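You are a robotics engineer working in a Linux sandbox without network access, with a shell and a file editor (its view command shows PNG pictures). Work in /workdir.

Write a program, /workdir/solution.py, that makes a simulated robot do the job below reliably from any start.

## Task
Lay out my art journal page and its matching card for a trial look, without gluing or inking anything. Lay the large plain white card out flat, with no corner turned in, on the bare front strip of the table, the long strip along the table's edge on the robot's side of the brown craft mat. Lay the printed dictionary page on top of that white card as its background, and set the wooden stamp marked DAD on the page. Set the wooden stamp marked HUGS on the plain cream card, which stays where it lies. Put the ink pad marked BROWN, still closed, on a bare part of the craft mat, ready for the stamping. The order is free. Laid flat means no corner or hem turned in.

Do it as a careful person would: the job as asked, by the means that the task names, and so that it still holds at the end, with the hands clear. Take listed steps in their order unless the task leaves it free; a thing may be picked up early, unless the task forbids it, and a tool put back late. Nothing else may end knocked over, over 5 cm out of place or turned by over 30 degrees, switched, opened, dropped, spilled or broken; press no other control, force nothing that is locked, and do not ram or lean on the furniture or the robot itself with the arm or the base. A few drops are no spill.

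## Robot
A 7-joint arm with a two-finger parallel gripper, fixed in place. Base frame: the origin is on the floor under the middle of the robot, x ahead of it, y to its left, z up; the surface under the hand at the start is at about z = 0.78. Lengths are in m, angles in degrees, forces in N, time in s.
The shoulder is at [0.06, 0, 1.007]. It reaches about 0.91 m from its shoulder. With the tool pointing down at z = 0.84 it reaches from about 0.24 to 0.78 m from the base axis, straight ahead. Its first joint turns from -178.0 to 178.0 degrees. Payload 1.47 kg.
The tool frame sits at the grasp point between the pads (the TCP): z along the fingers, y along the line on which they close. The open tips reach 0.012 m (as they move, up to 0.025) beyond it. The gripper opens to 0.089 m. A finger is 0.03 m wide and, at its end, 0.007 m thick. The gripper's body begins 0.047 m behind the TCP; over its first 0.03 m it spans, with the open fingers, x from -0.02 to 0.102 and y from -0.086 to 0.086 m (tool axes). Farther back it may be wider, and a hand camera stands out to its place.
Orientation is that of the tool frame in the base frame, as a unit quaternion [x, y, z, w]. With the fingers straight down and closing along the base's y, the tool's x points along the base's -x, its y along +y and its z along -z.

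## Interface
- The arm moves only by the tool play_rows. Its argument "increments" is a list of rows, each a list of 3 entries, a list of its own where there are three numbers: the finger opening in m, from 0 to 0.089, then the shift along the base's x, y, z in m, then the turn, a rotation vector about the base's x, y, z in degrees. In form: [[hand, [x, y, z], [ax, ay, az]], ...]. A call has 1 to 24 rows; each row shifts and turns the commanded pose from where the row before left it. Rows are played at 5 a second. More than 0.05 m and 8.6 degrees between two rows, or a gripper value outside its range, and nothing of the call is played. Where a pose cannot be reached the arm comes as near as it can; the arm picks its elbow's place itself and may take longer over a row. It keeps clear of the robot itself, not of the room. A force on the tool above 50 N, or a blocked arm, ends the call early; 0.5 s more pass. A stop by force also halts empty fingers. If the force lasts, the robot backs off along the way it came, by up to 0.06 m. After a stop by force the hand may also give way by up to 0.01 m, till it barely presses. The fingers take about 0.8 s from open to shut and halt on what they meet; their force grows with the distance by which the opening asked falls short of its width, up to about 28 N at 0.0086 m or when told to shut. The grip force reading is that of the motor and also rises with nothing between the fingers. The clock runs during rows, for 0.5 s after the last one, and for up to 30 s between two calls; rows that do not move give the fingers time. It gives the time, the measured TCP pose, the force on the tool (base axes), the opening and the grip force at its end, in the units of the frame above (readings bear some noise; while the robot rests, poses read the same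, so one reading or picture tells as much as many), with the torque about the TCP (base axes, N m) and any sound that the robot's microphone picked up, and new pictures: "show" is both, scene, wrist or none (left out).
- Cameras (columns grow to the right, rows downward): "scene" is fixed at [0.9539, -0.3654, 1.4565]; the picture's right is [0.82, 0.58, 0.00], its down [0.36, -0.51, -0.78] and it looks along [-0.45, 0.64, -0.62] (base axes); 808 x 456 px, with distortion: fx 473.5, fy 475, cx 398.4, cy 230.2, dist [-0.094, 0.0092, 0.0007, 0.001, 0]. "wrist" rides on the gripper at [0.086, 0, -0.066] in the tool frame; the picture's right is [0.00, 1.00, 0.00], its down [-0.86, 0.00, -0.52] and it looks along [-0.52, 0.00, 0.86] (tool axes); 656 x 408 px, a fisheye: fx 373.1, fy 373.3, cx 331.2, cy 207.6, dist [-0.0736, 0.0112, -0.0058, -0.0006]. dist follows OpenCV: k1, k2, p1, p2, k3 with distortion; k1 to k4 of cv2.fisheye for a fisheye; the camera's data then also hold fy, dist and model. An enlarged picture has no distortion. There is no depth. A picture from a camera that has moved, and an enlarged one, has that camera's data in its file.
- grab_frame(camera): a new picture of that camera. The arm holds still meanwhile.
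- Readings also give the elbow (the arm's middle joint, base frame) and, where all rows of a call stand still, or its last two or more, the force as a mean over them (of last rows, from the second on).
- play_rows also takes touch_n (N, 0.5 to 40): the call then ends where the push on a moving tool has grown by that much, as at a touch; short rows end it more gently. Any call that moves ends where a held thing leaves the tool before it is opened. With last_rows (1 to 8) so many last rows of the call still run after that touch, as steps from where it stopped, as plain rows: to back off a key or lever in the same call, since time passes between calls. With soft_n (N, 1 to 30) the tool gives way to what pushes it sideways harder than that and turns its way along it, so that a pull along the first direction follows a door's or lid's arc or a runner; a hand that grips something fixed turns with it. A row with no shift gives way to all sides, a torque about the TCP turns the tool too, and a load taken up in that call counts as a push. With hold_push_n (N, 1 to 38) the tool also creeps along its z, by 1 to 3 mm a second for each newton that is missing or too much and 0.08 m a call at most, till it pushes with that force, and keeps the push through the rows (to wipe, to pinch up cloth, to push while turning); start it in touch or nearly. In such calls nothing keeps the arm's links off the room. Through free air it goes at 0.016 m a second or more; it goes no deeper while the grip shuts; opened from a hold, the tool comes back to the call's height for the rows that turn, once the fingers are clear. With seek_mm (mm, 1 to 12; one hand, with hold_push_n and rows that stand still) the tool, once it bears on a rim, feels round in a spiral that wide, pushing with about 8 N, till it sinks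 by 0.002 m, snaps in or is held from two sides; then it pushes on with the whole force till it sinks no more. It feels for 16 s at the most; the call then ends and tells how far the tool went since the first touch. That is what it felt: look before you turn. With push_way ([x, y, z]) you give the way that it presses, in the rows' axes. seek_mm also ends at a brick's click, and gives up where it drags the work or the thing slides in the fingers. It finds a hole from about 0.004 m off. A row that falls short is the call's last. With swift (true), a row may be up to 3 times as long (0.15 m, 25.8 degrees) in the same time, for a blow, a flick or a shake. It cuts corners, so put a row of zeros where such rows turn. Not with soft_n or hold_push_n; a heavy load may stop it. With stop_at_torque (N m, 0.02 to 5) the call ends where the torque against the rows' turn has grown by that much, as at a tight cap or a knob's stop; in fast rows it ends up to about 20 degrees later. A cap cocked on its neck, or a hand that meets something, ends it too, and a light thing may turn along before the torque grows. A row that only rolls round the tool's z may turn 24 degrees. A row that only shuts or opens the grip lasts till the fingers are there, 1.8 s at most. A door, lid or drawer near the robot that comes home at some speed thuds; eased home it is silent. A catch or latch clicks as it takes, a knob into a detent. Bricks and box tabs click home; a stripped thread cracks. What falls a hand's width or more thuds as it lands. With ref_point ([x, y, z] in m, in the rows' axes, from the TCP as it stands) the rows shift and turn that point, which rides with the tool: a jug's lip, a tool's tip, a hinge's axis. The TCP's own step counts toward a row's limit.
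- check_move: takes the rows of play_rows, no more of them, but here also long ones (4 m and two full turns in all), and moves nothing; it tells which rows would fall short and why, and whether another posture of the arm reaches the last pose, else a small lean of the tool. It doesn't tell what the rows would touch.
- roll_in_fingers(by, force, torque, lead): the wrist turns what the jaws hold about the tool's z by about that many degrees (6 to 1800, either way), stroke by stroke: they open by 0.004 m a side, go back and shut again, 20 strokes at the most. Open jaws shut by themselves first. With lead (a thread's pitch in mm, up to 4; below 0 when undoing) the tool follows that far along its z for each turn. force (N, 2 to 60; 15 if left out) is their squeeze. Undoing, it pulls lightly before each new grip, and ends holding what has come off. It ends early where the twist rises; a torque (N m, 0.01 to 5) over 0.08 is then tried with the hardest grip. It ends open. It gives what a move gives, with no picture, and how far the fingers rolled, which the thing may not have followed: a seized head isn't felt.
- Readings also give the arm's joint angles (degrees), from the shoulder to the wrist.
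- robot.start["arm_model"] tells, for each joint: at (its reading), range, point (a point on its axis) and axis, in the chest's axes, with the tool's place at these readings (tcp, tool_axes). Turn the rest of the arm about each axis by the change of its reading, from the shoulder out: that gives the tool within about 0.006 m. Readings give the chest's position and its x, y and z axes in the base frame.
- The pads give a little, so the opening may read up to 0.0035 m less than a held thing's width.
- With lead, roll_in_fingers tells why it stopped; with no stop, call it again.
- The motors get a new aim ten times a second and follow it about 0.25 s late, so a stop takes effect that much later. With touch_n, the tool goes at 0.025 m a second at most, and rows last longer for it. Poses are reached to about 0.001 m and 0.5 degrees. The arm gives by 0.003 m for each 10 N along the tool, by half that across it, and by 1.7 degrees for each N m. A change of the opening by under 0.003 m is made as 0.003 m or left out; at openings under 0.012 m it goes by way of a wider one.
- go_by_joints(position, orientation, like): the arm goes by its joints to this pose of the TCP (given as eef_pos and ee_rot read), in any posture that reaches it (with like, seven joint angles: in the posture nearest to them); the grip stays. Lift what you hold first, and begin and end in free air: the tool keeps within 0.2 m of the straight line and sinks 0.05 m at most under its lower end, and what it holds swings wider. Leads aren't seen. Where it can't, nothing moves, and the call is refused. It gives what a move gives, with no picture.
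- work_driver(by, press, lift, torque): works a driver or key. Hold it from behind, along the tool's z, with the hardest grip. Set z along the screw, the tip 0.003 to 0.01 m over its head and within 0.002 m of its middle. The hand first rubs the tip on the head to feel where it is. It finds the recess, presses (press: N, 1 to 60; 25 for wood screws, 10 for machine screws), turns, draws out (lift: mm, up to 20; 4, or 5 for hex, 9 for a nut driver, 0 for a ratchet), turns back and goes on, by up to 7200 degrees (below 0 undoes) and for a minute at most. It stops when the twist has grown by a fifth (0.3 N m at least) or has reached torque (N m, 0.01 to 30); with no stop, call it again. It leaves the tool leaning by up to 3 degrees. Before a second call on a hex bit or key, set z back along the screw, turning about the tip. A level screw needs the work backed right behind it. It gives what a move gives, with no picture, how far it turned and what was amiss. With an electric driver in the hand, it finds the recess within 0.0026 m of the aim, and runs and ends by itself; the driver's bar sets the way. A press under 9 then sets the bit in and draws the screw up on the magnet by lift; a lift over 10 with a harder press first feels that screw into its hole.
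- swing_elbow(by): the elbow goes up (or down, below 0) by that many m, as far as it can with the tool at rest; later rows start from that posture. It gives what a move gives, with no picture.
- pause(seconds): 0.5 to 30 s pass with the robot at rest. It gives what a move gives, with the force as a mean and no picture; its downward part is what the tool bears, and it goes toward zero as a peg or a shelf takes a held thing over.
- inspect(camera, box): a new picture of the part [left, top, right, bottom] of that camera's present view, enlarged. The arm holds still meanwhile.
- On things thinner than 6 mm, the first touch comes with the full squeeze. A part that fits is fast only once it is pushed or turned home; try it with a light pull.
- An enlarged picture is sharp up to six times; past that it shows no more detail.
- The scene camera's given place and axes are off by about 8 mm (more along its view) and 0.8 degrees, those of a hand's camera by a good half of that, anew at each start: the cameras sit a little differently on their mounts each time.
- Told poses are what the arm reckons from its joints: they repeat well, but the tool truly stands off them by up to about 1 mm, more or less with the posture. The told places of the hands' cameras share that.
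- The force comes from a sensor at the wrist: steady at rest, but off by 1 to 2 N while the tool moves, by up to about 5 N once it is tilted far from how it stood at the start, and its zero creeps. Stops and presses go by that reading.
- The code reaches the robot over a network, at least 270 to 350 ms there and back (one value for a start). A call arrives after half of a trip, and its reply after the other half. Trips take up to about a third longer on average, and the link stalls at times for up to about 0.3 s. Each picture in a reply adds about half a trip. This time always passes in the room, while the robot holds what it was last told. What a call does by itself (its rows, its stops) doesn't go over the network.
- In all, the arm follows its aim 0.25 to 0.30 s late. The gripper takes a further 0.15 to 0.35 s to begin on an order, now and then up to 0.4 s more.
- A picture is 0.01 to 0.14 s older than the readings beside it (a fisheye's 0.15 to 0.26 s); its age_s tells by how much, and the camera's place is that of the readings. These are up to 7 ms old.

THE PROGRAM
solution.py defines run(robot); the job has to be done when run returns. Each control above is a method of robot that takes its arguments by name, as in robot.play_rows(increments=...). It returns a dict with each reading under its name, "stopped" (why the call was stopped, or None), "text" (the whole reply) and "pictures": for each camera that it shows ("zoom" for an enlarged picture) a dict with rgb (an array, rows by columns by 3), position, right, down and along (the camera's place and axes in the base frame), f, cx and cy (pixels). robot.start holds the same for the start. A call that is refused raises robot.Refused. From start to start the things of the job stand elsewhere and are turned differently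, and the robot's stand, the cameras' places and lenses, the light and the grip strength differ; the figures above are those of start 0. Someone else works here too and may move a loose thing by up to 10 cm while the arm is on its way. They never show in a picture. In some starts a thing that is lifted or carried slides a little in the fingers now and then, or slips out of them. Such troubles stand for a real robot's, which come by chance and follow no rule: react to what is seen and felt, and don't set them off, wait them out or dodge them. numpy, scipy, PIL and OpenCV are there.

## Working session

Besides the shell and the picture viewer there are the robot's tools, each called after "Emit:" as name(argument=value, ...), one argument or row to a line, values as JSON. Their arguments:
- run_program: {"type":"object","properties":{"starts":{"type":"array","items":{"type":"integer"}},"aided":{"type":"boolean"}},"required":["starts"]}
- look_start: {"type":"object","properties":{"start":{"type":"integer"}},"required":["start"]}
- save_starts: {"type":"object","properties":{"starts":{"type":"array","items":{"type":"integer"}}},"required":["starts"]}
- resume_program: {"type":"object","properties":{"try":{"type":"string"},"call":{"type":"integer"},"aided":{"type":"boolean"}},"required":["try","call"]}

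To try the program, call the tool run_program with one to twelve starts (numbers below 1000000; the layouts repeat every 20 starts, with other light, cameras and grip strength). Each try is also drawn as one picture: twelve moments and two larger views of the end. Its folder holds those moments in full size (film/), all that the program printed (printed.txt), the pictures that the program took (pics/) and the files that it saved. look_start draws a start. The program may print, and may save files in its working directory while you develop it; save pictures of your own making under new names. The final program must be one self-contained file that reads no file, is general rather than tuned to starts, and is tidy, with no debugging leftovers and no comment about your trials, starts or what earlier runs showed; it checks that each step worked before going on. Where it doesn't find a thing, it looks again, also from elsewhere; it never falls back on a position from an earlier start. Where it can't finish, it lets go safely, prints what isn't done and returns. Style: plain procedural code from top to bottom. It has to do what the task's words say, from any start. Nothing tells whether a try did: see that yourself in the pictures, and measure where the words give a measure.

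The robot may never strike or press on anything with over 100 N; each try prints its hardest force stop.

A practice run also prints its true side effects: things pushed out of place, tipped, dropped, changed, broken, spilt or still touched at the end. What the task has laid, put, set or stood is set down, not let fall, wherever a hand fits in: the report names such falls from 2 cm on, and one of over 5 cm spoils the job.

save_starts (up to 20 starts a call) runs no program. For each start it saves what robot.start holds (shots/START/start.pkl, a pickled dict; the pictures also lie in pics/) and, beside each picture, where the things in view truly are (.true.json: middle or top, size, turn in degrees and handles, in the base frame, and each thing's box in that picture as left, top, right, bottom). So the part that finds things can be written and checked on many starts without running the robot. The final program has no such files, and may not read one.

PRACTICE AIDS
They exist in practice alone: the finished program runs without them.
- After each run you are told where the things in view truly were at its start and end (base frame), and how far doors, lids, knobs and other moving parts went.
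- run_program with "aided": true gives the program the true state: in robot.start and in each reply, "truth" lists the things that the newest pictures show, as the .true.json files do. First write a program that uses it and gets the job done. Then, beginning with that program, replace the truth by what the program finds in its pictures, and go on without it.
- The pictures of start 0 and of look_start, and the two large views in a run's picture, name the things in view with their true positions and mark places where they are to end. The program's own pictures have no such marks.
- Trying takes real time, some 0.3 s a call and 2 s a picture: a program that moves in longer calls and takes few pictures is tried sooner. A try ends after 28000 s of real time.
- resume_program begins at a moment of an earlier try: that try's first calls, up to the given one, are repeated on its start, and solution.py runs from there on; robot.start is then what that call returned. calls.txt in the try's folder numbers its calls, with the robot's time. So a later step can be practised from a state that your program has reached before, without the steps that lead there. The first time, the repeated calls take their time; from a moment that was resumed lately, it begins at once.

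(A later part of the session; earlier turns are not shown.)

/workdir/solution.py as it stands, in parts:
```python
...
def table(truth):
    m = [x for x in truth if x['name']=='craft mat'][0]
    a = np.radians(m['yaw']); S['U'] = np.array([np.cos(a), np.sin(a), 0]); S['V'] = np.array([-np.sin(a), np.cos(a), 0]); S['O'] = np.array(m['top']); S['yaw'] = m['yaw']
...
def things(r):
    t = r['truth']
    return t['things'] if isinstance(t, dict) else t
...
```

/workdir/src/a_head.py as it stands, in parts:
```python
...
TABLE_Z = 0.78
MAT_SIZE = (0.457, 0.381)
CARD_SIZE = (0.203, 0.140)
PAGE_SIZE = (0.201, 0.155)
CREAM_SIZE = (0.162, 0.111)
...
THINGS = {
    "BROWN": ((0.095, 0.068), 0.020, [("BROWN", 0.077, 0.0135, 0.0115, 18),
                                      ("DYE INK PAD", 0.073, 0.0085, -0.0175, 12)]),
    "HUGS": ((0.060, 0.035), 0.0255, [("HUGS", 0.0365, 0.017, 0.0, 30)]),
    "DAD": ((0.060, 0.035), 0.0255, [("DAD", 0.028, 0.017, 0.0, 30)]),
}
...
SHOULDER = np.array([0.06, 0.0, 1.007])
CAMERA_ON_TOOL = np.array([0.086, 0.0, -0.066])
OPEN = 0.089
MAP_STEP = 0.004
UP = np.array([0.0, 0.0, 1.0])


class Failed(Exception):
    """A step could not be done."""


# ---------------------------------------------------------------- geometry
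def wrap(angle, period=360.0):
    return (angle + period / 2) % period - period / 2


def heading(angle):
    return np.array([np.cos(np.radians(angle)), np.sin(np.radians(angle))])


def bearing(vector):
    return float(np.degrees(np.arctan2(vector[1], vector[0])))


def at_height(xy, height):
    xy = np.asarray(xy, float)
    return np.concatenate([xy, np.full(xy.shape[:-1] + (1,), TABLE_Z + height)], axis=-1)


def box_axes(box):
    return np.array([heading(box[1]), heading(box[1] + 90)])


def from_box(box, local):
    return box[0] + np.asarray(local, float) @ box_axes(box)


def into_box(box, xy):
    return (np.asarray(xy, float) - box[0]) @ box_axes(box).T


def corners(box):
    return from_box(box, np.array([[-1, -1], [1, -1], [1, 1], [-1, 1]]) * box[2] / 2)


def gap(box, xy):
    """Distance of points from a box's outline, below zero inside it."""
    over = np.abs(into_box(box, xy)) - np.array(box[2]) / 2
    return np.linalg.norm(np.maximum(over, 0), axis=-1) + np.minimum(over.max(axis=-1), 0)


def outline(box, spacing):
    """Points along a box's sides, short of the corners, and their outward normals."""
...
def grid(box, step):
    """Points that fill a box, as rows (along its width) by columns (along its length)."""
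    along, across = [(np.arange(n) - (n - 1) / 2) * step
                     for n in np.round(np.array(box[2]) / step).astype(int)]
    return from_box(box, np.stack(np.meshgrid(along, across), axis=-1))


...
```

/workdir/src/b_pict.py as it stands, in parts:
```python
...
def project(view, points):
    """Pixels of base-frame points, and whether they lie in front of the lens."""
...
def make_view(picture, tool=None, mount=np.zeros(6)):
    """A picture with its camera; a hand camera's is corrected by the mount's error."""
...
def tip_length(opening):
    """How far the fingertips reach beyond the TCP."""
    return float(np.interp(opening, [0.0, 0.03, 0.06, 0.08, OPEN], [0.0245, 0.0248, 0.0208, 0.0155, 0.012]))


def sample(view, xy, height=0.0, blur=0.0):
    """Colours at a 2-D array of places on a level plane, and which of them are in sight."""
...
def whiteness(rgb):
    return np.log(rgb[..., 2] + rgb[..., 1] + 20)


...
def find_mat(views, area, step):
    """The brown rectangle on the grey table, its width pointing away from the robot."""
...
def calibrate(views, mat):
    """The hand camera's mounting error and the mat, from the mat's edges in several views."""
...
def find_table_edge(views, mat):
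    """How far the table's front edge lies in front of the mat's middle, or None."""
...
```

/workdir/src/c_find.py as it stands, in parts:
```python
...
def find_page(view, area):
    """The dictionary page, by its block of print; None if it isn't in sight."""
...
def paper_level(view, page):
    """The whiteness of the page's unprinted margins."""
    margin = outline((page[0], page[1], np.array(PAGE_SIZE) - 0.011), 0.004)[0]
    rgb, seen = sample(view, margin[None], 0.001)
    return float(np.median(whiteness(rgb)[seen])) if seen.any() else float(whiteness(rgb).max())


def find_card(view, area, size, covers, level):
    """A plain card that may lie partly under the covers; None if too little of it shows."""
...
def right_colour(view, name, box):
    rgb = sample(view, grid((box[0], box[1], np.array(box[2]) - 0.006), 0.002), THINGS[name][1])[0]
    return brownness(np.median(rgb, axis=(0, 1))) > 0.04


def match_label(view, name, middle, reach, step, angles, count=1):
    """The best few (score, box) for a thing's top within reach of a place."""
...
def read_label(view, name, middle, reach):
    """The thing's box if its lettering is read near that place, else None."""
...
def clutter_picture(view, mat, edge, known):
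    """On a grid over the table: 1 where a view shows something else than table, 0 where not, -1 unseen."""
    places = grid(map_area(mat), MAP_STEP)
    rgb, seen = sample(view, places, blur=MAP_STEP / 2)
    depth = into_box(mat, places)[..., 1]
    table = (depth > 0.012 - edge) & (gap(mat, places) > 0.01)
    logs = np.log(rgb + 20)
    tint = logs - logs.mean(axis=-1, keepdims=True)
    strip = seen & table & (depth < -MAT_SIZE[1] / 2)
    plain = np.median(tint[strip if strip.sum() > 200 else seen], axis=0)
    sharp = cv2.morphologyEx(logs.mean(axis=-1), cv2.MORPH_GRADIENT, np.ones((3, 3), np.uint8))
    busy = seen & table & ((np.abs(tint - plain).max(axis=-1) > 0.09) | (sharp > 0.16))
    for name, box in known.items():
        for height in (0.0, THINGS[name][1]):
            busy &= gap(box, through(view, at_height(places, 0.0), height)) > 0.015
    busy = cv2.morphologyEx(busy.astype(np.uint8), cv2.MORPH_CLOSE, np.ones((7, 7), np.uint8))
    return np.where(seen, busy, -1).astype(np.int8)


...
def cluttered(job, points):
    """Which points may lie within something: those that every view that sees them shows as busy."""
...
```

View /workdir/v/a.png

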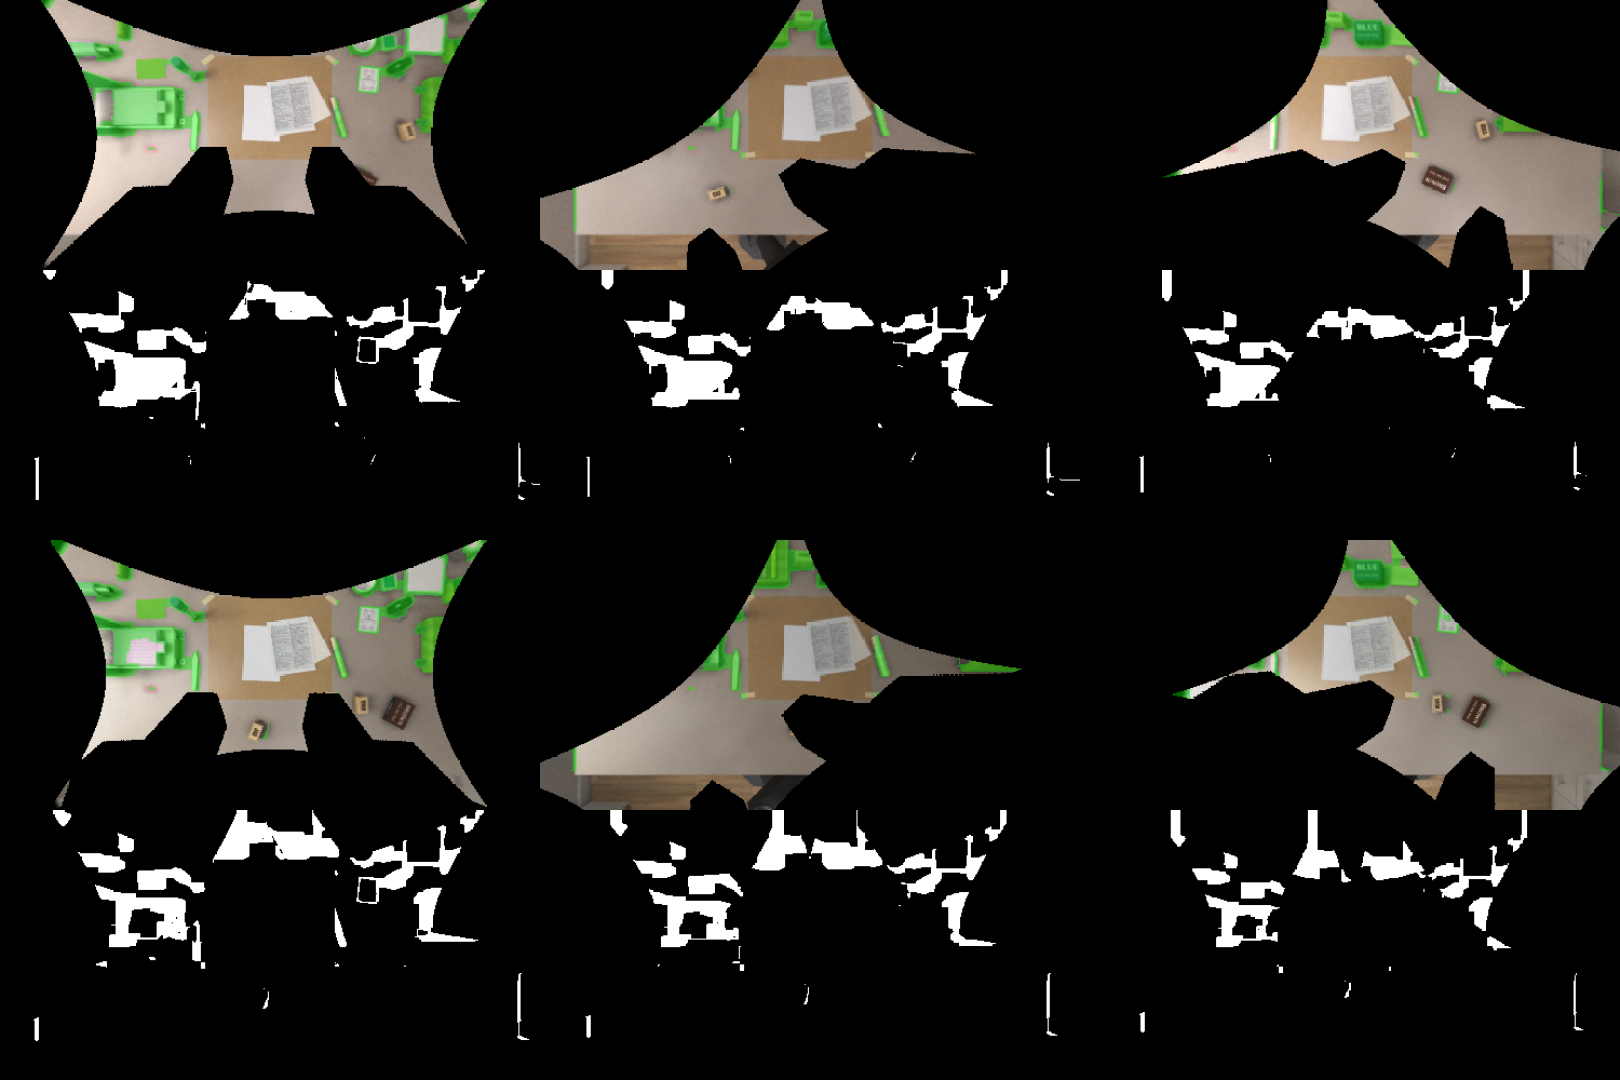

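```bash
cd /workdir; python3 - <<'EOF'
s=open('src/c_find.py').read()
s=s.replace("height)) > 0.015\n","height)) > 0.02\n")
s=s.replace('''    return np.where(seen, busy, -1).astype(np.int8)
''','''    _, blobs, stats, _ = cv2.connectedComponentsWithStats(busy)
    busy[stats[blobs, cv2.CC_STAT_AREA] * MAP_STEP**2 < 0.0006] = 0
    return np.where(seen, busy.astype(np.int8), np.int8(-1))
''')
open('src/c_find.py','w').write(s)
EOF
cat > src/d_move.py <<'EOF'
# ---------------------------------------------------------------- moving the arm
# A pose is (TCP position, yaw, tilt): the camera's side of the hand faces the yaw,
# and the fingers lean toward that side by the tilt.

def tool_turn(yaw, tilt):
    ahead = np.append(heading(yaw), 0.0)
    cos, sin = heading(tilt)
    x, z = ahead * cos + UP * sin, ahead * sin - UP * cos
    return Rotation.from_matrix(np.column_stack([x, np.cross(z, x), z]))


def azimuth(position):
    return bearing(position[:2] - SHOULDER[:2])


def raised(pose, by):
    return pose[0] + by * UP, pose[1], pose[2]


def reachable(pose):
    """Whether the wrist is neither too far from the shoulder, nor too near, nor wound up."""
    z = tool_turn(*pose[1:]).apply(UP)
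    arm = pose[0] - 0.247 * z - SHOULDER
    along = arm @ z
    span = np.hypot(along, np.linalg.norm(arm - along * z) - 0.076)
    wound = abs(wrap(pose[1] - azimuth(pose[0])))
    return 0.19 < span < 0.63 and np.linalg.norm(arm[:2]) > 0.22 and wound < 125


def tool_now(job):
    return np.array(job.reading["eef_pos"]), Rotation.from_quat(job.reading["ee_rot"]), job.reading["opening"]


def pose_now(job):
    position, turn, _ = tool_now(job)
    x = turn.apply([1.0, 0.0, 0.0])
    return position, bearing(x), float(np.degrees(np.arcsin(x[2])))


def play(job, rows, **options):
    """Plays rows; gives the reason if they were cut short."""
    for first in range(0, len(rows), 24):
        job.reading = job.robot.play_rows(increments=rows[first:first + 24], **options)
        if job.reading["stopped"]:
            return job.reading["stopped"]
    return None


def rows_through(job, poses):
    rows = []
    position, turn, _ = tool_now(job)
    for pose in poses:
        after = tool_turn(*pose[1:])
        rows.append([job.hand, (pose[0] - position).tolist(),
                     (after * turn.inv()).as_rotvec(degrees=True).tolist()])
        position, turn = pose[0], after
    return rows


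def between(start, end, step, arc=False):
    """Evenly spaced poses after start up to end, on a line or on an arc around the shoulder."""
    turns = [wrap(pose[1] - azimuth(pose[0])) for pose in (start, end)]
    radii = [np.linalg.norm(pose[0][:2] - SHOULDER[:2]) for pose in (start, end)]
    swing = wrap(azimuth(end[0]) - azimuth(start[0]))
    spin = swing + turns[1] - turns[0]
    length = np.linalg.norm(end[0] - start[0])
    if arc:
        length = np.linalg.norm([np.radians(swing) * max(radii), radii[1] - radii[0], end[0][2] - start[0][2]])
    count = int(max(1, np.ceil(length / step), np.ceil(np.hypot(spin, end[2] - start[2]) / min(7.0, 250 * step))))
    poses = []
    for share in np.arange(1, count + 1) / count:
        position = start[0] + share * (end[0] - start[0])
        if arc:
            position[:2] = SHOULDER[:2] + np.interp(share, [0, 1], radii) * heading(azimuth(start[0]) + share * swing)
        poses.append((position, start[1] + share * spin, start[2] + share * (end[2] - start[2])))
    return poses


def move(job, pose, step=0.045, **options):
    return play(job, rows_through(job, between(pose_now(job), pose, step)), **options)


def hold_still(job, rows, hand=None, **options):
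    job.hand = job.hand if hand is None else float(hand)
    return play(job, [[job.hand, [0.0, 0.0, 0.0], [0.0, 0.0, 0.0]]] * rows, **options)


def travel(job, pose, hand=OPEN):
    """Takes the empty hand to a pose: up to a safe height, across, and straight down."""
    job.hand = hand
    way = [pose_now(job)]
    if np.linalg.norm(way[0][0][:2] - pose[0][:2]) > 0.04 or abs(wrap(way[0][1] - pose[1])) > 15:
        up, over = (raised(end, max(0.0, TABLE_Z + SAFE_HEIGHT - end[0][2])) for end in (way[0], pose))
        if up[0][2] > way[0][0][2]:
            way += between(way[0], up, 0.04)
        way += between(up, over, 0.045, arc=True)
    way += between(way[-1], pose, 0.035)
    stop = play(job, rows_through(job, way[1:]))
    if stop or np.linalg.norm(pose_now(job)[0] - pose[0]) > 0.02:
        raise Failed(f"the hand did not get to its place ({stop})")


def rise(job, by):
    move(job, raised(pose_now(job), by), step=0.02)


def feel_down(job, lowest, force):
    """Lowers the hand slowly until it touches; False if it gets to the lowest height first."""
    for _ in range(3):
        position = pose_now(job)[0]
        count = int(np.ceil((position[2] - lowest) / 0.0012))
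        if count < 1:
            break
        if play(job, [[job.hand, [0.0, 0.0, -0.0012], [0.0, 0.0, 0.0]]] * count, touch_n=force):
            return True
    return False


# ---------------------------------------------------------------- looking

def snapshot(job):
    return make_view(job.robot.grab_frame(camera="wrist")["pictures"]["wrist"], tool_now(job), job.mount)


def close_up(job, view, xy, radius):
    """An enlarged picture of a place in the hand camera's present view."""
    point = at_height(xy, 0.02)
    half = radius * view["f"] / np.linalg.norm(point - view["position"])
    limit = np.array(view["rgb"].shape[1::-1])
    middle = np.clip(project(view, point)[0], 10, limit - 10)
    box = np.concatenate([np.maximum(middle - half, 0), np.minimum(middle + half, limit)])
    picture = job.robot.inspect(camera="wrist", box=box.astype(int).tolist())["pictures"]["zoom"]
    return make_view(picture, tool_now(job), job.mount)


def viewing_pose(xy, height, yaw=None):
    """A pose that has the camera about over a place, and that place clear of the fingers."""
    outward = azimuth(xy)
    options = []
    for facing in ([outward] if yaw is None else [yaw, yaw + wrap(outward - yaw) / 2, outward]):
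        options += [(facing, tilt) for tilt in (22, 28, 15, 35, 8, 42, 0, -10)]
    for facing, tilt in options:
        camera = at_height(xy + height * np.tan(np.radians(22 - tilt)) * heading(facing), height)
        pose = (camera - tool_turn(facing, tilt).apply(CAMERA_ON_TOOL), facing, tilt)
        if reachable(pose):
            return pose
    raise Failed("a place is out of the camera's reach")


def look_at(job, xy, height, yaw=None):
    travel(job, viewing_pose(xy, height, yaw))
    return snapshot(job)


def find_workplace(job):
    """Brings the hand over the craft mat, with the camera's side away from the robot."""
    start = job.robot.start["pictures"]
    views = [make_view(start["scene"]), make_view(start["wrist"], tool_now(job))]
    room = (np.array([0.4, 0.0]), 0.0, (1.4, 2.2))
    for spare in (0.0, 45.0, -45.0, 90.0, -90.0):
        score, mat = find_mat(views, room, 0.01)
        aim, yaw = from_box(mat, [0.0, -0.04]), mat[1] + 90
        if score < 0.3 or np.linalg.norm(aim - SHOULDER[:2]) > 0.9:
            aim, yaw = SHOULDER[:2] + 0.55 * heading(spare), spare
        position, yaw, tilt = viewing_pose(aim, SURVEY_HEIGHT, yaw)
        posture = [azimuth(position), 0.0, 0.0, 100.0, 0.0, 60.0, -wrap(yaw - azimuth(position))]
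        job.reading = job.robot.go_by_joints(position=position.tolist(), like=posture,
                                             orientation=tool_turn(yaw, tilt).as_quat().tolist())
        view = snapshot(job)
        score, job.mat = find_mat([view], (aim, yaw, (0.9, 0.9)), 0.005)
        if score > 0.4:
            return view
        views = [make_view(job.robot.grab_frame(camera="scene")["pictures"]["scene"]), view]
    raise Failed("the craft mat was not found")


def spot_things(job, view, names, middle, reach):
    """Notes where the named things are, if they show in this view; gives those that do."""
    spotted = []
    for name in names:
        for score, box in match_label(view, name, middle, reach, 0.002, np.arange(0, 360, 8), 3):
            if score > 0.66 and right_colour(view, name, box):
                box = read_label(close_up(job, view, box[0], 0.075), name, box[0], 0.012)
                if box is not None:
                    job.things[name] = box
                    spotted.append(name)
                    break
    return spotted


def survey(job):
    """Looks over the table: calibrates the camera, finds the edge and the things, maps the rest."""
    views = [find_workplace(job)]
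    for place, height, turn in SURVEY:
        aim = from_box(job.mat, place)
        views.append(look_at(job, aim, height, job.mat[1] + 90 + turn))
        spot_things(job, views[-1], [name for name in THINGS if name not in job.things], aim, 0.3)
    job.mount, job.mat, fitting = calibrate(views, job.mat)
    if fitting < 200:
        raise Failed("the mat's edges do not fit the pictures")
    views = [make_view(view["picture"], view["tool"], job.mount) for view in views]
    job.edge = find_table_edge(views, job.mat)
    if job.edge is None:
        raise Failed("the table's front edge was not found")
    job.clutter = [(view, clutter_picture(view, job.mat, job.edge, job.things)) for view in views]


def locate(job, name):
    """Finds a thing anew: where it was last, from several sides, then all over the table."""
    last = job.things.pop(name, None)
    looks = []
    if last is not None:
        looks = [(last[0], height, azimuth(last[0]) + turn) for height, turn in ((0.34, 0), (0.4, 60), (0.4, -60))]
    for across in (-0.3, -0.05):
        looks += [(from_box(job.mat, [along, across]), 0.4, None) for along in (-0.4, -0.13, 0.13, 0.4)]
    for aim, height, yaw in looks:
        if spot_things(job, look_at(job, aim, height, yaw), [name], aim, 0.2):
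            return job.things[name]
    raise Failed(f"{name} was not found")


EOF
cat > src/e_carry.py <<'EOF'
# ---------------------------------------------------------------- lifting and carrying

def grip_pose(name, xy, yaw, tilt, width):
    """The pose in which the shut fingers hold a thing low down by its sides, just clear of the table."""
    clearance = 0.004 if name == "BROWN" else 0.006
    cos, sin = heading(tilt)
    pads = at_height(xy, clearance + 0.015 * sin + 0.008 * cos)
    return pads - (tip_length(width) - 0.008) * tool_turn(yaw, tilt).apply(UP), yaw, tilt


def crowding(job, name, pose, opening):
    """How much the fingers and the hand would have to do with other things in a pose."""
    def block(*spans):
        points = np.stack(np.meshgrid(*[np.arange(a, b + 1e-6, 0.01) for a, b in spans]), axis=-1).reshape(-1, 3)
        return pose[0] + tool_turn(*pose[1:]).apply(np.vstack([points, points * [1, -1, 1]]))

    fingers = block((-0.02, 0.02), (opening / 2, opening / 2 + 0.02), (-0.02, 0.02))
    hand = block((-0.04, 0.12), (0.005, 0.095), (-0.05, -0.04))
    touched = cluttered(job, fingers).mean() + 2 * cluttered(job, hand).mean()
    for other, box in job.things.items():
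        if other != name:
            touched += np.mean(gap(box, fingers[:, :2]) < 0.002)
    return float(touched)


def plan_grip(job, name, target):
    """The pose to take a thing in, the pose to set it down in, and its width between the fingers."""
    box = job.things[name]
    best = (np.inf, None)
    for quarter in range(4):
        width = box[2][1 - quarter % 2]
        if width > OPEN - 0.015:
            continue
        for tilt in (0, 10, 18, 25, 31, 37):
            take = grip_pose(name, box[0], box[1] + 90 * quarter, tilt, width)
            if not (reachable(take) and reachable(raised(take, HOVER))):
                continue
            wound = wrap(take[1] - azimuth(take[0]))
            cost = 20 * crowding(job, name, take, OPEN) + 0.02 * tilt + 0.4 * (quarter % 2) + 0.003 * abs(wound)
            for turn in range(-90, 91, 15):
                leave = grip_pose(name, target, azimuth(target) + turn, tilt, width)
                total = cost + 0.003 * abs(turn - wound)
                if total < best[0] and reachable(leave) and reachable(raised(leave, HOVER)):
                    total += 20 * crowding(job, name, leave, width + 0.02)
                    best = min(best, (total, (take, leave, width)), key=lambda item: item[0])
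    if best[1] is None:
        raise Failed(f"{name} is out of reach")
    return best[1]


def plan_way(job, name, start, end):
    """Poses to carry a thing along, over bare table if it can be, and how high to lift it."""
    radius = np.hypot(*THINGS[name][0]) / 2 + 0.015
    around = grid((np.zeros(2), 0.0, (2 * radius, 2 * radius)), 0.008).reshape(-1, 2)
    around = around[np.linalg.norm(around, axis=1) < radius]
    sideways = heading(bearing(end[0] - start[0]) + 90)
    best = (np.inf, None)
    for aside in (0.0, -0.05, 0.05, -0.1, 0.1, -0.15, 0.15, -0.2, 0.2):
        for share in (0.5, 0.3, 0.7):
            position = start[0] + share * (end[0] - start[0]) + np.append(aside * sideways, 0.0)
            turns = [wrap(pose[1] - azimuth(pose[0])) for pose in (start, end)]
            via = (position, azimuth(position) + np.interp(share, [0, 1], turns), start[2])
            poses = between(start, via, 0.02) + between(via, end, 0.02)
            places = np.array([pose[0][:2] for pose in poses])
            below = places[:, None] + around
            over = cluttered(job, at_height(below, 0.005))
            for other, box in job.things.items():
                if other != name:
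                    over |= gap(box, below) < 0
            crossed = over.any(axis=1)
            brink = into_box(job.mat, places)[:, 1] < 0.05 - job.edge
            cost = len(poses) + 8 * crossed.sum() + 3 * brink.sum()
            if cost < best[0]:
                cost += 100 * sum(not reachable(raised(pose, 0.03)) for pose in poses)
                cost += 100 * sum(crowding(job, name, raised(pose, 0.015), 0.04) for pose in poses[::3])
                best = min(best, (cost, (poses, 0.036 if crossed.any() else 0.015)), key=lambda item: item[0])
    return best[1]


def holding(job, width):
    return -0.006 < job.reading["opening"] - width < 0.006


def take_hold(job, name, target):
    """Grips a thing where it lies now; gives the pose to leave it in and its width, or None."""
    take, leave, width = plan_grip(job, name, target)
    travel(job, raised(take, HOVER))
    box = read_label(snapshot(job), name, job.things[name][0], 0.025)
    if box is None:
        locate(job, name)
        return None
    turn = wrap(box[1] - job.things[name][1], 180)
    job.things[name] = box
    if abs(turn) > 12:
        return None
    take = grip_pose(name, box[0], take[1] + turn, take[2], width)
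    move(job, raised(take, 0.04), step=0.015)
    if not move(job, take, step=0.005, touch_n=7.0):
        hold_still(job, 2, hand=width - 0.012)
        hold_still(job, 2)
        if holding(job, width):
            job.held = name
            return leave, width
        hold_still(job, 2, hand=OPEN)
    rise(job, HOVER)
    locate(job, name)
    return None


def set_down(job):
    """Lowers what is held until it stands, lets go and lifts the hand clear."""
    position, yaw, tilt = pose_now(job)
    width = job.reading["opening"]
    standing = grip_pose(job.held, position[:2], yaw, tilt, width)[0][2]
    if position[2] < standing + 0.016 or not move(job, (np.append(position[:2], standing + 0.014), yaw, tilt),
                                                   step=0.003, touch_n=4.0):
        feel_down(job, standing - 0.004, 2.5)
    hold_still(job, 2, hand=min(OPEN, width + 0.012))
    hold_still(job, 2, hand=min(OPEN, width + 0.03))
    job.held = None
    rise(job, HOVER)


def carry(job, name, target, is_done):
    """Takes a thing to a target, and takes it again until a picture shows it where it should be."""
    if name not in job.things:
        locate(job, name)
    for _ in range(8):
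        if is_done(job.things[name]):
            return
        held = take_hold(job, name, target)
        if held is None:
            continue
        leave, width = held
        start = pose_now(job)
        poses, lift = plan_way(job, name, start, leave)
        poses = between(start, raised(start, lift), 0.008) + [raised(pose, lift) for pose in poses]
        play(job, rows_through(job, poses))
        position, yaw, _ = pose_now(job)
        box = job.things[name]
        job.things[name] = (box[0] + (position - start[0])[:2], box[1] + yaw - start[1], box[2])
        if holding(job, width):
            set_down(job)
        else:
            job.held = None
            rise(job, HOVER)
        hold_still(job, 2, hand=OPEN)
        box = read_label(snapshot(job), name, job.things[name][0], 0.03)
        job.things[name] = box if box is not None else locate(job, name)
    if not is_done(job.things[name]):
        raise Failed(f"{name} could not be set in its place")


def roomy_spots(job, name, area, room):
    """Places in an area, in easy reach, with so much room around them."""
    places = grid(area, 0.02).reshape(-1, 2)
    places = places[[reachable((at_height(xy, 0.03), azimuth(xy), 10.0)) for xy in places]]
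    around = grid((np.zeros(2), 0.0, (2 * room, 2 * room)), 0.01).reshape(-1, 2)
    good = ~cluttered(job, at_height(places[:, None] + around, 0.005)).any(axis=1)
    for other, box in job.things.items():
        if other != name:
            good &= gap(box, places) > room
    return places[good]


def clear_lane(job, lane):
    """Sets aside whichever of the stamps and the pad lies in the lane that the sheets need."""
    def is_clear(box):
        return gap(lane, outline(box, 0.005)[0]).min() > 0.012

    for name in list(job.things):
        if not is_clear(job.things[name]):
            radius = np.hypot(*THINGS[name][0]) / 2
            depth = job.edge - MAT_SIZE[1] / 2
            strip = (from_box(job.mat, [0.0, depth / 2 - job.edge]), job.mat[1], (1.1, depth - 0.12))
            places = roomy_spots(job, name, strip, radius + 0.04)
            places = places[gap(lane, places) > radius + 0.04]
            if not len(places):
                raise Failed(f"there is no room to set {name} aside")
            nearest = np.argmin(np.linalg.norm(places - job.things[name][0], axis=1))
            carry(job, name, places[nearest], is_clear)


EOF
cat > src/f_sheets.py <<'EOF'
# ---------------------------------------------------------------- sliding the sheets
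# Paper holds on paper better than on the table: a press where two sheets lie on each
# other slides both, and a press where the page hangs over the card slides the page alone.

def pressing_pose(xy, yaw, tilt, opening):
    """The pose in which the lowest corners of the fingertips meet the table on both sides of a place."""
    tips = tool_turn(yaw, tilt).apply([-0.015, 0.0, tip_length(opening)])
    return at_height(xy, 0.001) - tips, yaw, tilt


def slide(job, way, opening, force):
    """Presses the fingertips down at the first (place, yaw) of a way and slides them along it."""
    for tilt in (12, 17, 22, 28):
        poses = [pressing_pose(xy, yaw, tilt, opening) for xy, yaw in way]
        if all(reachable(pose) for pose in poses):
            break
    else:
        raise Failed("the sheets are out of reach")
    travel(job, raised(poses[0], 0.04), hand=opening)
    hold_still(job, 1)
    move(job, raised(poses[0], 0.006), step=0.012)
    push = dict(hold_push_n=force, push_way=[0.0, 0.0, -1.0])
    feel_down(job, poses[0][0][2] - 0.004, 1.5)
    hold_still(job, 4, **push)
    rows = []
    for start, end in zip(poses, poses[1:]):
        steps = [start] + between(start, end, 0.008)
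        rows += [[job.hand, (b[0] - a[0]).tolist(), [0.0, 0.0, wrap(b[1] - a[1])]] for a, b in zip(steps, steps[1:])]
    stop = play(job, rows, **push)
    move(job, raised(pose_now(job), 0.04), step=0.008)
    if stop:
        raise Failed(f"a slide was cut short ({stop})")


def carried(box, pivot, shift, turn):
    """A box after the hand at the pivot has shifted and turned it."""
    return from_box((pivot + shift, turn), box[0] - pivot), box[1] + turn, box[2]


def look_at_sheets(job):
    """Finds the page and the white card; a card that doesn't show lies under the page."""
    aim = job.mat[0] if job.page is None else (job.page[0] + job.card[0]) / 2
    for height, turn in ((0.37, 0), (0.42, 35), (0.42, -35)):
        view = look_at(job, aim, height, job.mat[1] + 90 + turn)
        page = find_page(view, (aim, job.mat[1], (0.56, 0.48)))
        if page is None:
            continue
        level = paper_level(view, page)
        area = (page[0], job.mat[1], (0.56, 0.48))
        others = [] if job.cream is None else [job.cream]
        card = find_card(view, area, CARD_SIZE, [page] + others, level)
        if card is None and job.page is not None and uncovered(job.card, job.page) < 0.02:
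            card = carried(job.card, job.page[0], page[0] - job.page[0], wrap(page[1] - job.page[1], 180))
            if uncovered(card, page) > 0.003:
                card = (page[0], page[1], CARD_SIZE)
        if card is not None and job.cream is None:
            job.cream = find_card(view, area, CREAM_SIZE, [page, card], level)
        if card is not None and job.cream is not None:
            job.page, job.card = page, card
            return view
        aim = page[0]
    raise Failed("the page and the cards were not all found")


def uncovered(card, page):
    """How far the card sticks out from under the page."""
    return float(gap(page, corners(card)).max())


def strip_depth(job):
    """The middle of the front strip, across the mat's frame."""
    return -(job.edge + MAT_SIZE[1] / 2) / 2


def on_strip(job):
    across = into_box(job.mat, corners(job.card))[:, 1]
    return across.min() > 0.04 - job.edge and across.max() < -MAT_SIZE[1] / 2 - 0.05


def lane_for_sheets(job):
    """The part of the table that the sheets pass over on their way to the strip."""
    local = into_box(job.mat, np.vstack([corners(job.page), corners(job.card)]))
    middle = (local[:, 0].min() + local[:, 0].max()) / 2
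    width = max(np.ptp(local[:, 0]), np.hypot(*PAGE_SIZE) + 0.02)
    back = max(local[:, 1].max(), strip_depth(job) + 0.14)
    return from_box(job.mat, [middle, (back - job.edge) / 2]), job.mat[1], (width, back + job.edge)


def slide_pair_forward(job):
    """Pins both sheets where they overlap, off the cream card, and slides them to the strip."""
    places = grid(job.page, 0.003).reshape(-1, 2)
    room = np.min([-gap(job.page, places), -gap(job.card, places), gap(job.cream, places) - 0.005], axis=0)
    if room.max() < 0.006:
        raise Failed("the page does not overlap the white card")
    off_middle = np.linalg.norm(places - (job.page[0] + job.card[0]) / 2, axis=1)
    pin = places[np.argmax(np.minimum(room, 0.025) - 0.1 * off_middle)]
    front = into_box(job.mat, np.vstack([corners(job.page), corners(job.card)]))[:, 1].min()
    shift = (0.06 - job.edge - front) * box_axes(job.mat)[1]
    yaw = job.mat[1] + 90
    slide(job, [(pin, yaw), (pin + shift, yaw)], 0.004, 4.0)
    job.page, job.card = (carried(box, pin, shift, 0.0) for box in (job.page, job.card))


def slide_page_over_card(job):
    """Presses the page's overhanging edge, squares the page with the card and pushes it home."""
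    page, card = job.page, job.card
    turn = wrap(card[1] - page[1], 180)
    sides = [(heading(page[1] + angle), size / 2) for angle, size in
             ((90, PAGE_SIZE[1]), (-90, PAGE_SIZE[1]), (0, PAGE_SIZE[0]), (180, PAGE_SIZE[0]))]
    outward, half = max(sides, key=lambda side: gap(card, page[0] + side[0] * side[1]))
    pin = page[0] + outward * (half - 0.0075)
    yaw = bearing(-outward)
    if abs(wrap(yaw - azimuth(pin))) > 120:
        yaw += 180
    outward = heading(bearing(outward) + turn)
    home = card[0] + outward * (half - 0.003)
    way = [(pin, yaw), (home + outward * max(0.4 * (pin - home) @ outward, 0.004), yaw + turn), (home, yaw + turn)]
    slide(job, way, 0.06, 3.0)
    job.page = carried(page, pin, home - pin, turn)


def slide_stack_to_strip(job):
    """Turns page and card together so that they lie along the middle of the strip."""
    pin = job.card[0]
    along = into_box(job.mat, job.lane[0])[0]
    goal = from_box(job.mat, [along, strip_depth(job)])
    turn = wrap(job.mat[1] - job.card[1], 180)
    yaw = azimuth(pin) - turn / 2
    slide(job, [(pin, yaw), (goal, yaw), (goal, yaw + turn)], 0.07, 5.0)
    job.page, job.card = (carried(box, pin, goal - pin, turn) for box in (job.page, job.card))


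def lay_sheets(job):
    """Works on the sheets, looking after each slide, until the page covers the card on the strip."""
    pushes = 0
    for _ in range(10):
        look_at_sheets(job)
        covered = uncovered(job.card, job.page) < (0.008 if pushes < 2 else 0.02)
        if covered and on_strip(job):
            return
        if job.lane is None:
            job.lane = lane_for_sheets(job)
        aim = from_box(job.mat, [into_box(job.mat, job.lane[0])[0], strip_depth(job)])
        if np.linalg.norm(job.card[0] - aim) > 0.15:
            spot_things(job, look_at(job, aim, 0.42, job.mat[1] + 90), THINGS, aim, 0.2)
        before = dict(job.things)
        clear_lane(job, job.lane)
        if any(job.things.get(name) is not box for name, box in before.items()):
            continue
        if gap(job.cream, outline(job.page, 0.01)[0]).min() < 0.01 or gap(job.mat, job.card[0]) < 0:
            slide_pair_forward(job)
        elif not covered:
            slide_page_over_card(job)
            pushes += 1
        else:
            slide_stack_to_strip(job)
    raise Failed("the sheets did not end up in their place")


# ---------------------------------------------------------------- the job

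def within(box, outer, margin):
    return gap(outer, corners(box)).max() < -margin


def look_at_cream_card(job):
    """Finds the cream card, now that the page is off it."""
    aim = job.mat[0] if job.cream is None else job.cream[0]
    for height, turn in ((0.34, 0), (0.4, 30), (0.4, -30)):
        view = look_at(job, aim, height, job.mat[1] + 90 + turn)
        rgb, seen = sample(view, grid((aim, job.mat[1], (0.3, 0.3)), 0.004))
        level = float(np.percentile(whiteness(rgb)[seen], 95))
        cream = find_card(view, (aim, job.mat[1], (0.44, 0.44)), CREAM_SIZE, [job.page, job.card], level)
        if cream is not None:
            job.cream = cream
            return view
    raise Failed("the cream card was not found")


def pad_is_placed(job, box):
    edge = outline(box, 0.005)[0]
    return within(box, job.mat, 0.035) and all(gap(sheet, edge).min() > 0.015
                                               for sheet in (job.cream, job.page, job.card))


def place_pad(job):
    places = roomy_spots(job, "BROWN", (job.mat[0], job.mat[1], np.array(MAT_SIZE) - 0.22), 0.08)
    if not len(places):
        raise Failed("there is no bare part of the mat in reach")
    room = np.min([gap(sheet, places) for sheet in (job.cream, job.page, job.card)], axis=0)
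    nearness = np.linalg.norm(places - SHOULDER[:2], axis=1)
    target = places[np.argmax(np.minimum(room, 0.12) - 0.1 * nearness)]
    carry(job, "BROWN", target, lambda box: pad_is_placed(job, box))


def place_hugs(job):
    look_at_cream_card(job)
    carry(job, "HUGS", job.cream[0], lambda box: within(box, job.cream, 0.008))


def place_dad(job):
    carry(job, "DAD", (job.page[0] + job.card[0]) / 2, lambda box: within(box, job.page, 0.02))


def steps_left(job):
    """Looks at the whole layout anew and gives the steps whose results don't hold."""
    left = []
    view = look_at_cream_card(job)
    seen = spot_things(job, view, ["HUGS", "BROWN"], job.mat[0], 0.25)
    seen += spot_things(job, look_at_sheets(job), ["DAD"], job.page[0], 0.15)
    for name in THINGS:
        if name not in seen:
            locate(job, name)
    if not (on_strip(job) and uncovered(job.card, job.page) < 0.02):
        return list(STEPS)
    if not pad_is_placed(job, job.things["BROWN"]):
        left.append(place_pad)
    if not within(job.things["HUGS"], job.cream, 0.004):
        left.append(place_hugs)
    if not within(job.things["DAD"], job.page, 0.015):
        left.append(place_dad)
    return left


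STEPS = {
    lay_sheets: "the white card laid on the front strip with the dictionary page on it",
    place_pad: "the BROWN ink pad put on a bare part of the mat",
    place_hugs: "the HUGS stamp set on the cream card",
    place_dad: "the DAD stamp set on the page",
}


def let_go(job):
    """Sets down whatever is held and lifts the hand clear of the table."""
    try:
        if job.held is not None:
            set_down(job)
        height = pose_now(job)[0][2] - TABLE_Z
        if height < SAFE_HEIGHT:
            rise(job, SAFE_HEIGHT - height)
    except job.robot.Refused as reason:
        print(f"The hand could not be lifted clear: {reason}")


def attempt(job, step):
    """Does a step; gives (True, its result), or lets go and gives (False, None)."""
    try:
        return True, step(job)
    except (Failed, job.robot.Refused) as reason:
        print(f"Trouble: {reason}")
        let_go(job)
        return False, None


def run(robot):
    job = SimpleNamespace(robot=robot, reading=robot.start, hand=OPEN, held=None, mount=np.zeros(6),
                          mat=None, edge=None, clutter=[], things={}, page=None, card=None, cream=None, lane=None)
    left = list(STEPS)
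    if attempt(job, survey)[0] or attempt(job, survey)[0]:
        for _ in range(3):
            for step in list(left):
                if job.page is None and step is not lay_sheets or step is place_dad and lay_sheets in left:
                    continue
                if attempt(job, step)[0]:
                    left.remove(step)
            if not left:
                checked, undone = attempt(job, steps_left)
                left = undone if checked else list(STEPS)
            if not left:
                break
    let_go(job)
    for step in left:
        print(f"Not done: {STEPS[step]}.")
    if not left:
        print("The trial layout is done.")
EOF
python3 - <<'EOF'
s=open('/workdir/src/a_head.py').read()
s=s.replace("MAP_STEP = 0.004\n",'''MAP_STEP = 0.004
HOVER = 0.065
SAFE_HEIGHT = 0.2
SURVEY_HEIGHT = 0.45
# Looks over the table: the place (along and across the mat), the camera's height, and its turn.
SURVEY = [((0.40, -0.08), 0.45, -15), ((0.36, -0.29), 0.45, -10), ((0.10, -0.14), 0.36, -80),
          ((0.0, -0.27), 0.42, 0), ((-0.10, -0.14), 0.36, 80), ((-0.30, -0.27), 0.45, 15)]
''')
open('/workdir/src/a_head.py','w').write(s)
EOF
cat > dev/trace.py <<'EOF'


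# ======== development trace (not part of the final program)
import pickle as _pk, time as _tm, traceback as _tb
_LOG = open('trace.txt', 'w'); _J = []; _VIEWS = []
def _f(x):
    j = _J[0] if _J else None
    if isinstance(x, SimpleNamespace) or callable(x): return ''
    if isinstance(x, dict): return 'view'
    if isinstance(x, tuple) and len(x) == 3 and isinstance(x[0], np.ndarray) and j is not None and j.mat is not None:
        uv = into_box(j.mat, x[0][:2])
        if len(x[0]) == 2: return 'B(%.4f %.4f a%.1f)' % (*uv, wrap(x[1]-j.mat[1]))
        return 'P(%.4f %.4f h%.4f y%.0f t%.0f)' % (*uv, x[0][2]-TABLE_Z, wrap(x[1]-j.mat[1]-90), x[2])
    if isinstance(x, np.ndarray) and x.shape == (2,) and j is not None and j.mat is not None: return '(%.4f %.4f)' % tuple(into_box(j.mat, x))
    if isinstance(x, np.ndarray): return str(np.round(x, 4).tolist()) if x.size < 10 else 'arr'
    if isinstance(x, (list, tuple)): return '[' + ' '.join(_f(k) for k in x) + ']' if len(x) < 7 else 'list%d' % len(x)
    if isinstance(x, float): return '%.4g' % x
    return str(x)[:110]
def _log(*a):
    print('%6.1f' % (_J[0].reading['time'] if _J else 0), *a, file=_LOG, flush=True)
def _wrap(name):
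    fn = globals()[name]
    def w(*a, **k):
        if a and isinstance(a[0], SimpleNamespace) and not _J: _J.append(a[0])
        r = fn(*a, **k)
        if name == 'play':
            d = a[0].reading
            if r or k: _log('    play', len(a[1]), {x: y for x, y in k.items() if x != 'push_way'}, _f(pose_now(a[0])), 'F', d['ft_force'], 'T', d['torque'], 'o', d['opening'], (r or '')[:100])
        elif name in ('snapshot', 'close_up'):
            _VIEWS.append(dict(pic=r['picture'], tool=(r['tool'][0], r['tool'][1].as_quat(), r['tool'][2]), mount=a[0].mount, time=a[0].reading['time'], kind=name))
            _log('   ', name, len(_VIEWS)-1, _f(pose_now(a[0])), 'q', a[0].reading['joint angles'])
        elif name == 'look_at_sheets':
            _log(name, 'page', _f(a[0].page), 'card', _f(a[0].card), 'cream', _f(a[0].cream), 'unc %.4f' % uncovered(a[0].card, a[0].page))
        else: _log(name, *[_f(x) for x in a], '->', _f(r), ('o %.4f' % a[0].reading['opening']) if name == 'take_hold' else '')
        return r
    globals()[name] = w
for _n in 'find_workplace play snapshot close_up calibrate find_table_edge read_label locate plan_grip plan_way take_hold set_down carry slide look_at_sheets find_page find_card lane_for_sheets'.split(): _wrap(_n)
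_run = run
def run(robot):
    try: _run(robot)
    finally:
        j = _J[0]
        _pk.dump(dict(views=_VIEWS, mat=j.mat, mount=j.mount, things=j.things, page=j.page, card=j.card, cream=j.cream), open('views.pkl', 'wb'))
EOF
cat > build.sh <<'EOF'
#!/bin/bash
cd /workdir
if [ "$1" = final ]; then cat src/[a-z]_*.py > solution.py; else cat src/[a-z]_*.py dev/trace.py > solution.py; fi
python3 -c "import ast;ast.parse(open('solution.py').read())" && wc -l solution.py
EOF
chmod +x build.sh; ./build.sh
```

```text
1215 solution.py
```

Emit:
run_program(
  starts=[0,16],
)

```text
start 0: the program crashed; ended at 29 s after 19 calls; force stops 0; side effects: none; picture: runs/005_start0/film.png
truly, at the start (base frame, m): white journal card middle [0.545, 0.559, 0.781], its own corners [[0.423, 0.541, 0.781], [0.518, 0.438, 0.781], [0.667, 0.576, 0.781], [0.573, 0.679, 0.781]], 100% lying open; table front strip top [0.361, 0.29, 0.78], turned -45.0 degrees; dictionary page middle [0.64, 0.502, 0.781], its own corners [[0.518, 0.469, 0.781], [0.641, 0.375, 0.783], [0.761, 0.536, 0.783], [0.639, 0.629, 0.781]], 100% lying open; rubber stamp middle [0.304, 0.487, 0.793], turned 47.0 degrees; rubber stamp middle [0.8, 0.036, 0.793], turned 18.0 degrees; cream card panel middle [0.694, 0.468, 0.781], its own corners [[0.616, 0.407, 0.781], [0.722, 0.374, 0.781], [0.771, 0.528, 0.781], [0.665, 0.562, 0.781]], 100% lying open; ink pad middle [0.56, 0.098, 0.788], turned -27.0 degrees; craft mat top [0.58, 0.552, 0.78], turned -45.0 degrees; brown ink pad lid middle [0.56, 0.098, 0.798], turned to -0.0 degrees (shut 0.0, open 105.0)
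truly, at the end (base frame, m): white journal card middle [0.545, 0.559, 0.781], its own corners [[0.423, 0.541, 0.781], [0.518, 0.438, 0.781], [0.667, 0.576, 0.781], [0.573, 0.679, 0.781]], 100% lying open; table front strip top [0.361, 0.29, 0.78], turned -45.0 degrees; dictionary page middle [0.64, 0.502, 0.781], its own corners [[0.518, 0.469, 0.781], [0.641, 0.375, 0.783], [0.761, 0.536, 0.783], [0.639, 0.629, 0.781]], 100% lying open; rubber stamp middle [0.304, 0.487, 0.793], turned 47.0 degrees; rubber stamp middle [0.8, 0.036, 0.793], turned 18.0 degrees; cream card panel middle [0.694, 0.468, 0.781], its own corners [[0.616, 0.407, 0.781], [0.722, 0.374, 0.781], [0.771, 0.528, 0.781], [0.665, 0.562, 0.781]], 100% lying open; ink pad middle [0.56, 0.098, 0.788], turned -27.0 degrees; craft mat top [0.58, 0.552, 0.78], turned -45.0 degrees; burnisher middle [0.327, 0.688, 0.783], turned 42.0 degrees; press crank middle [0.07, 0.876, 0.891], turned to -0.0 degrees (shut 0.0, open 360.0)
truly, parts that move: brown ink pad lid turns from 0 (shut) to 105 (open) degrees: -0 at the start, -0 to -0 on the way, -0 at the end; screw handle turns from 0 (shut) to 360 (open) degrees: 0 at the start, 0 to 0 on the way, 0 at the end; press crank turns from 0 (shut) to 360 (open) degrees: -0 at the start, -0 to -0 on the way, -0 at the end
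Traceback (most recent call last):
  File "solution.py", line 1212, in run
    try: _run(robot)
         ~~~~^^^^^^^
  File "solution.py", line 1156, in run
    if attempt(job, survey)[0] or attempt(job, survey)[0]:
       ~~~~~~~^^^^^^^^^^^^^
  File "solution.py", line 1145, in attempt
    return True, step(job)
                 ~~~~^^^^^
  File "solution.py", line 691, in survey
    job.mount, job.mat, fitting = calibrate(views, job.mat)
                                  ~~~~~~~~~^^^^^^^^^^^^^^^^
  File "solution.py", line 1206, in w
    else: _log(name, *[_f(x) for x in a], '->', _f(r), ('o %.4f' % a[0].reading['opening']) if name == 'take_hold' else '')
                                                ~~^^^
  File "solution.py", line 1185, in _f
    return 'P(%.4f %.4f h%.4f y%.0f t%.0f)' % (*uv, x[0][2]-TABLE_Z, wrap(x[1]-j.mat[1]-90), x[2])
                                                                          ~~~~^~~~~~~~~
ValueError: setting an array element with a sequence. The requested array has an inhomogeneous shape after 1 dimensions. The detected shape was (3,) + inhomogeneous part.

start 16: the program crashed; ended at 29 s after 19 calls; force stops 0; side effects: none; picture: runs/005_start16/film.png
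truly, at the start (base frame, m): white journal card middle [0.475, 0.629, 0.781], its own corners [[0.352, 0.612, 0.781], [0.447, 0.509, 0.781], [0.597, 0.646, 0.781], [0.502, 0.749, 0.781]], 100% lying open; table front strip top [0.29, 0.361, 0.78], turned -45.0 degrees; dictionary page middle [0.569, 0.573, 0.781], its own corners [[0.447, 0.539, 0.781], [0.571, 0.445, 0.783], [0.691, 0.607, 0.783], [0.568, 0.699, 0.781]], 100% lying open; rubber stamp middle [0.189, 0.354, 0.793], turned 120.0 degrees; rubber stamp middle [0.711, 0.228, 0.793], turned 169.0 degrees; cream card panel middle [0.623, 0.538, 0.781], its own corners [[0.546, 0.478, 0.781], [0.652, 0.444, 0.781], [0.7, 0.599, 0.781], [0.595, 0.632, 0.781]], 100% lying open; ink pad middle [0.427, 0.361, 0.788], turned 40.0 degrees; craft mat top [0.509, 0.622, 0.78], turned -45.0 degrees
truly, at the end (base frame, m): white journal card middle [0.475, 0.629, 0.781], its own corners [[0.352, 0.612, 0.781], [0.447, 0.509, 0.781], [0.597, 0.646, 0.781], [0.502, 0.749, 0.781]], 100% lying open; table front strip top [0.29, 0.361, 0.78], turned -45.0 degrees; dictionary page middle [0.569, 0.573, 0.781], its own corners [[0.447, 0.539, 0.781], [0.571, 0.445, 0.783], [0.691, 0.607, 0.783], [0.568, 0.699, 0.781]], 100% lying open; rubber stamp middle [0.189, 0.354, 0.793], turned 120.0 degrees; rubber stamp middle [0.711, 0.228, 0.793], turned 169.0 degrees; cream card panel middle [0.623, 0.538, 0.781], its own corners [[0.546, 0.478, 0.781], [0.652, 0.444, 0.781], [0.7, 0.599, 0.781], [0.595, 0.632, 0.781]], 100% lying open; ink pad middle [0.427, 0.361, 0.788], turned 40.0 degrees; craft mat top [0.509, 0.622, 0.78], turned -45.0 degrees; burnisher middle [0.256, 0.759, 0.783], turned 42.0 degrees; press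 crank middle [-0.001, 0.947, 0.891], turned to -0.0 degrees (shut 0.0, open 360.0)
truly, parts that move: brown ink pad lid turns from 0 (shut) to 105 (open) degrees: -0 at the start, -0 to -0 on the way, -0 at the end; screw handle turns from 0 (shut) to 360 (open) degrees: 0 at the start, 0 to 0 on the way, 0 at the end; press platen slides from 0 (shut) to 41 (open) mm: 0 at the start, 0 to 0 on the way, 0 at the end; press crank turns from 0 (shut) to 360 (open) degrees: -0 at the start, -0 to -0 on the way, -0 at the end
Traceback (most recent call last):
  File "solution.py", line 1212, in run
    try: _run(robot)
         ~~~~^^^^^^^
  File "solution.py", line 1156, in run
    if attempt(job, survey)[0] or attempt(job, survey)[0]:
       ~~~~~~~^^^^^^^^^^^^^
  File "solution.py", line 1145, in attempt
    return True, step(job)
                 ~~~~^^^^^
  File "solution.py", line 691, in survey
    job.mount, job.mat, fitting = calibrate(views, job.mat)
                                  ~~~~~~~~~^^^^^^^^^^^^^^^^
  File "solution.py", line 1206, in w
    else: _log(name, *[_f(x) for x in a], '->', _f(r), ('o %.4f' % a[0].reading['opening']) if name == 'take_hold' else '')
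                                                ~~^^^
  File "solution.py", line 1185, in _f
    return 'P(%.4f %.4f h%.4f y%.0f t%.0f)' % (*uv, x[0][2]-TABLE_Z, wrap(x[1]-j.mat[1]-90), x[2])
                                                                          ~~~~^~~~~~~~~
ValueError: setting an array element with a sequence. The requested array has an inhomogeneous shape after 1 dimensions. The detected shape was (3,) + inhomogeneous part.
```

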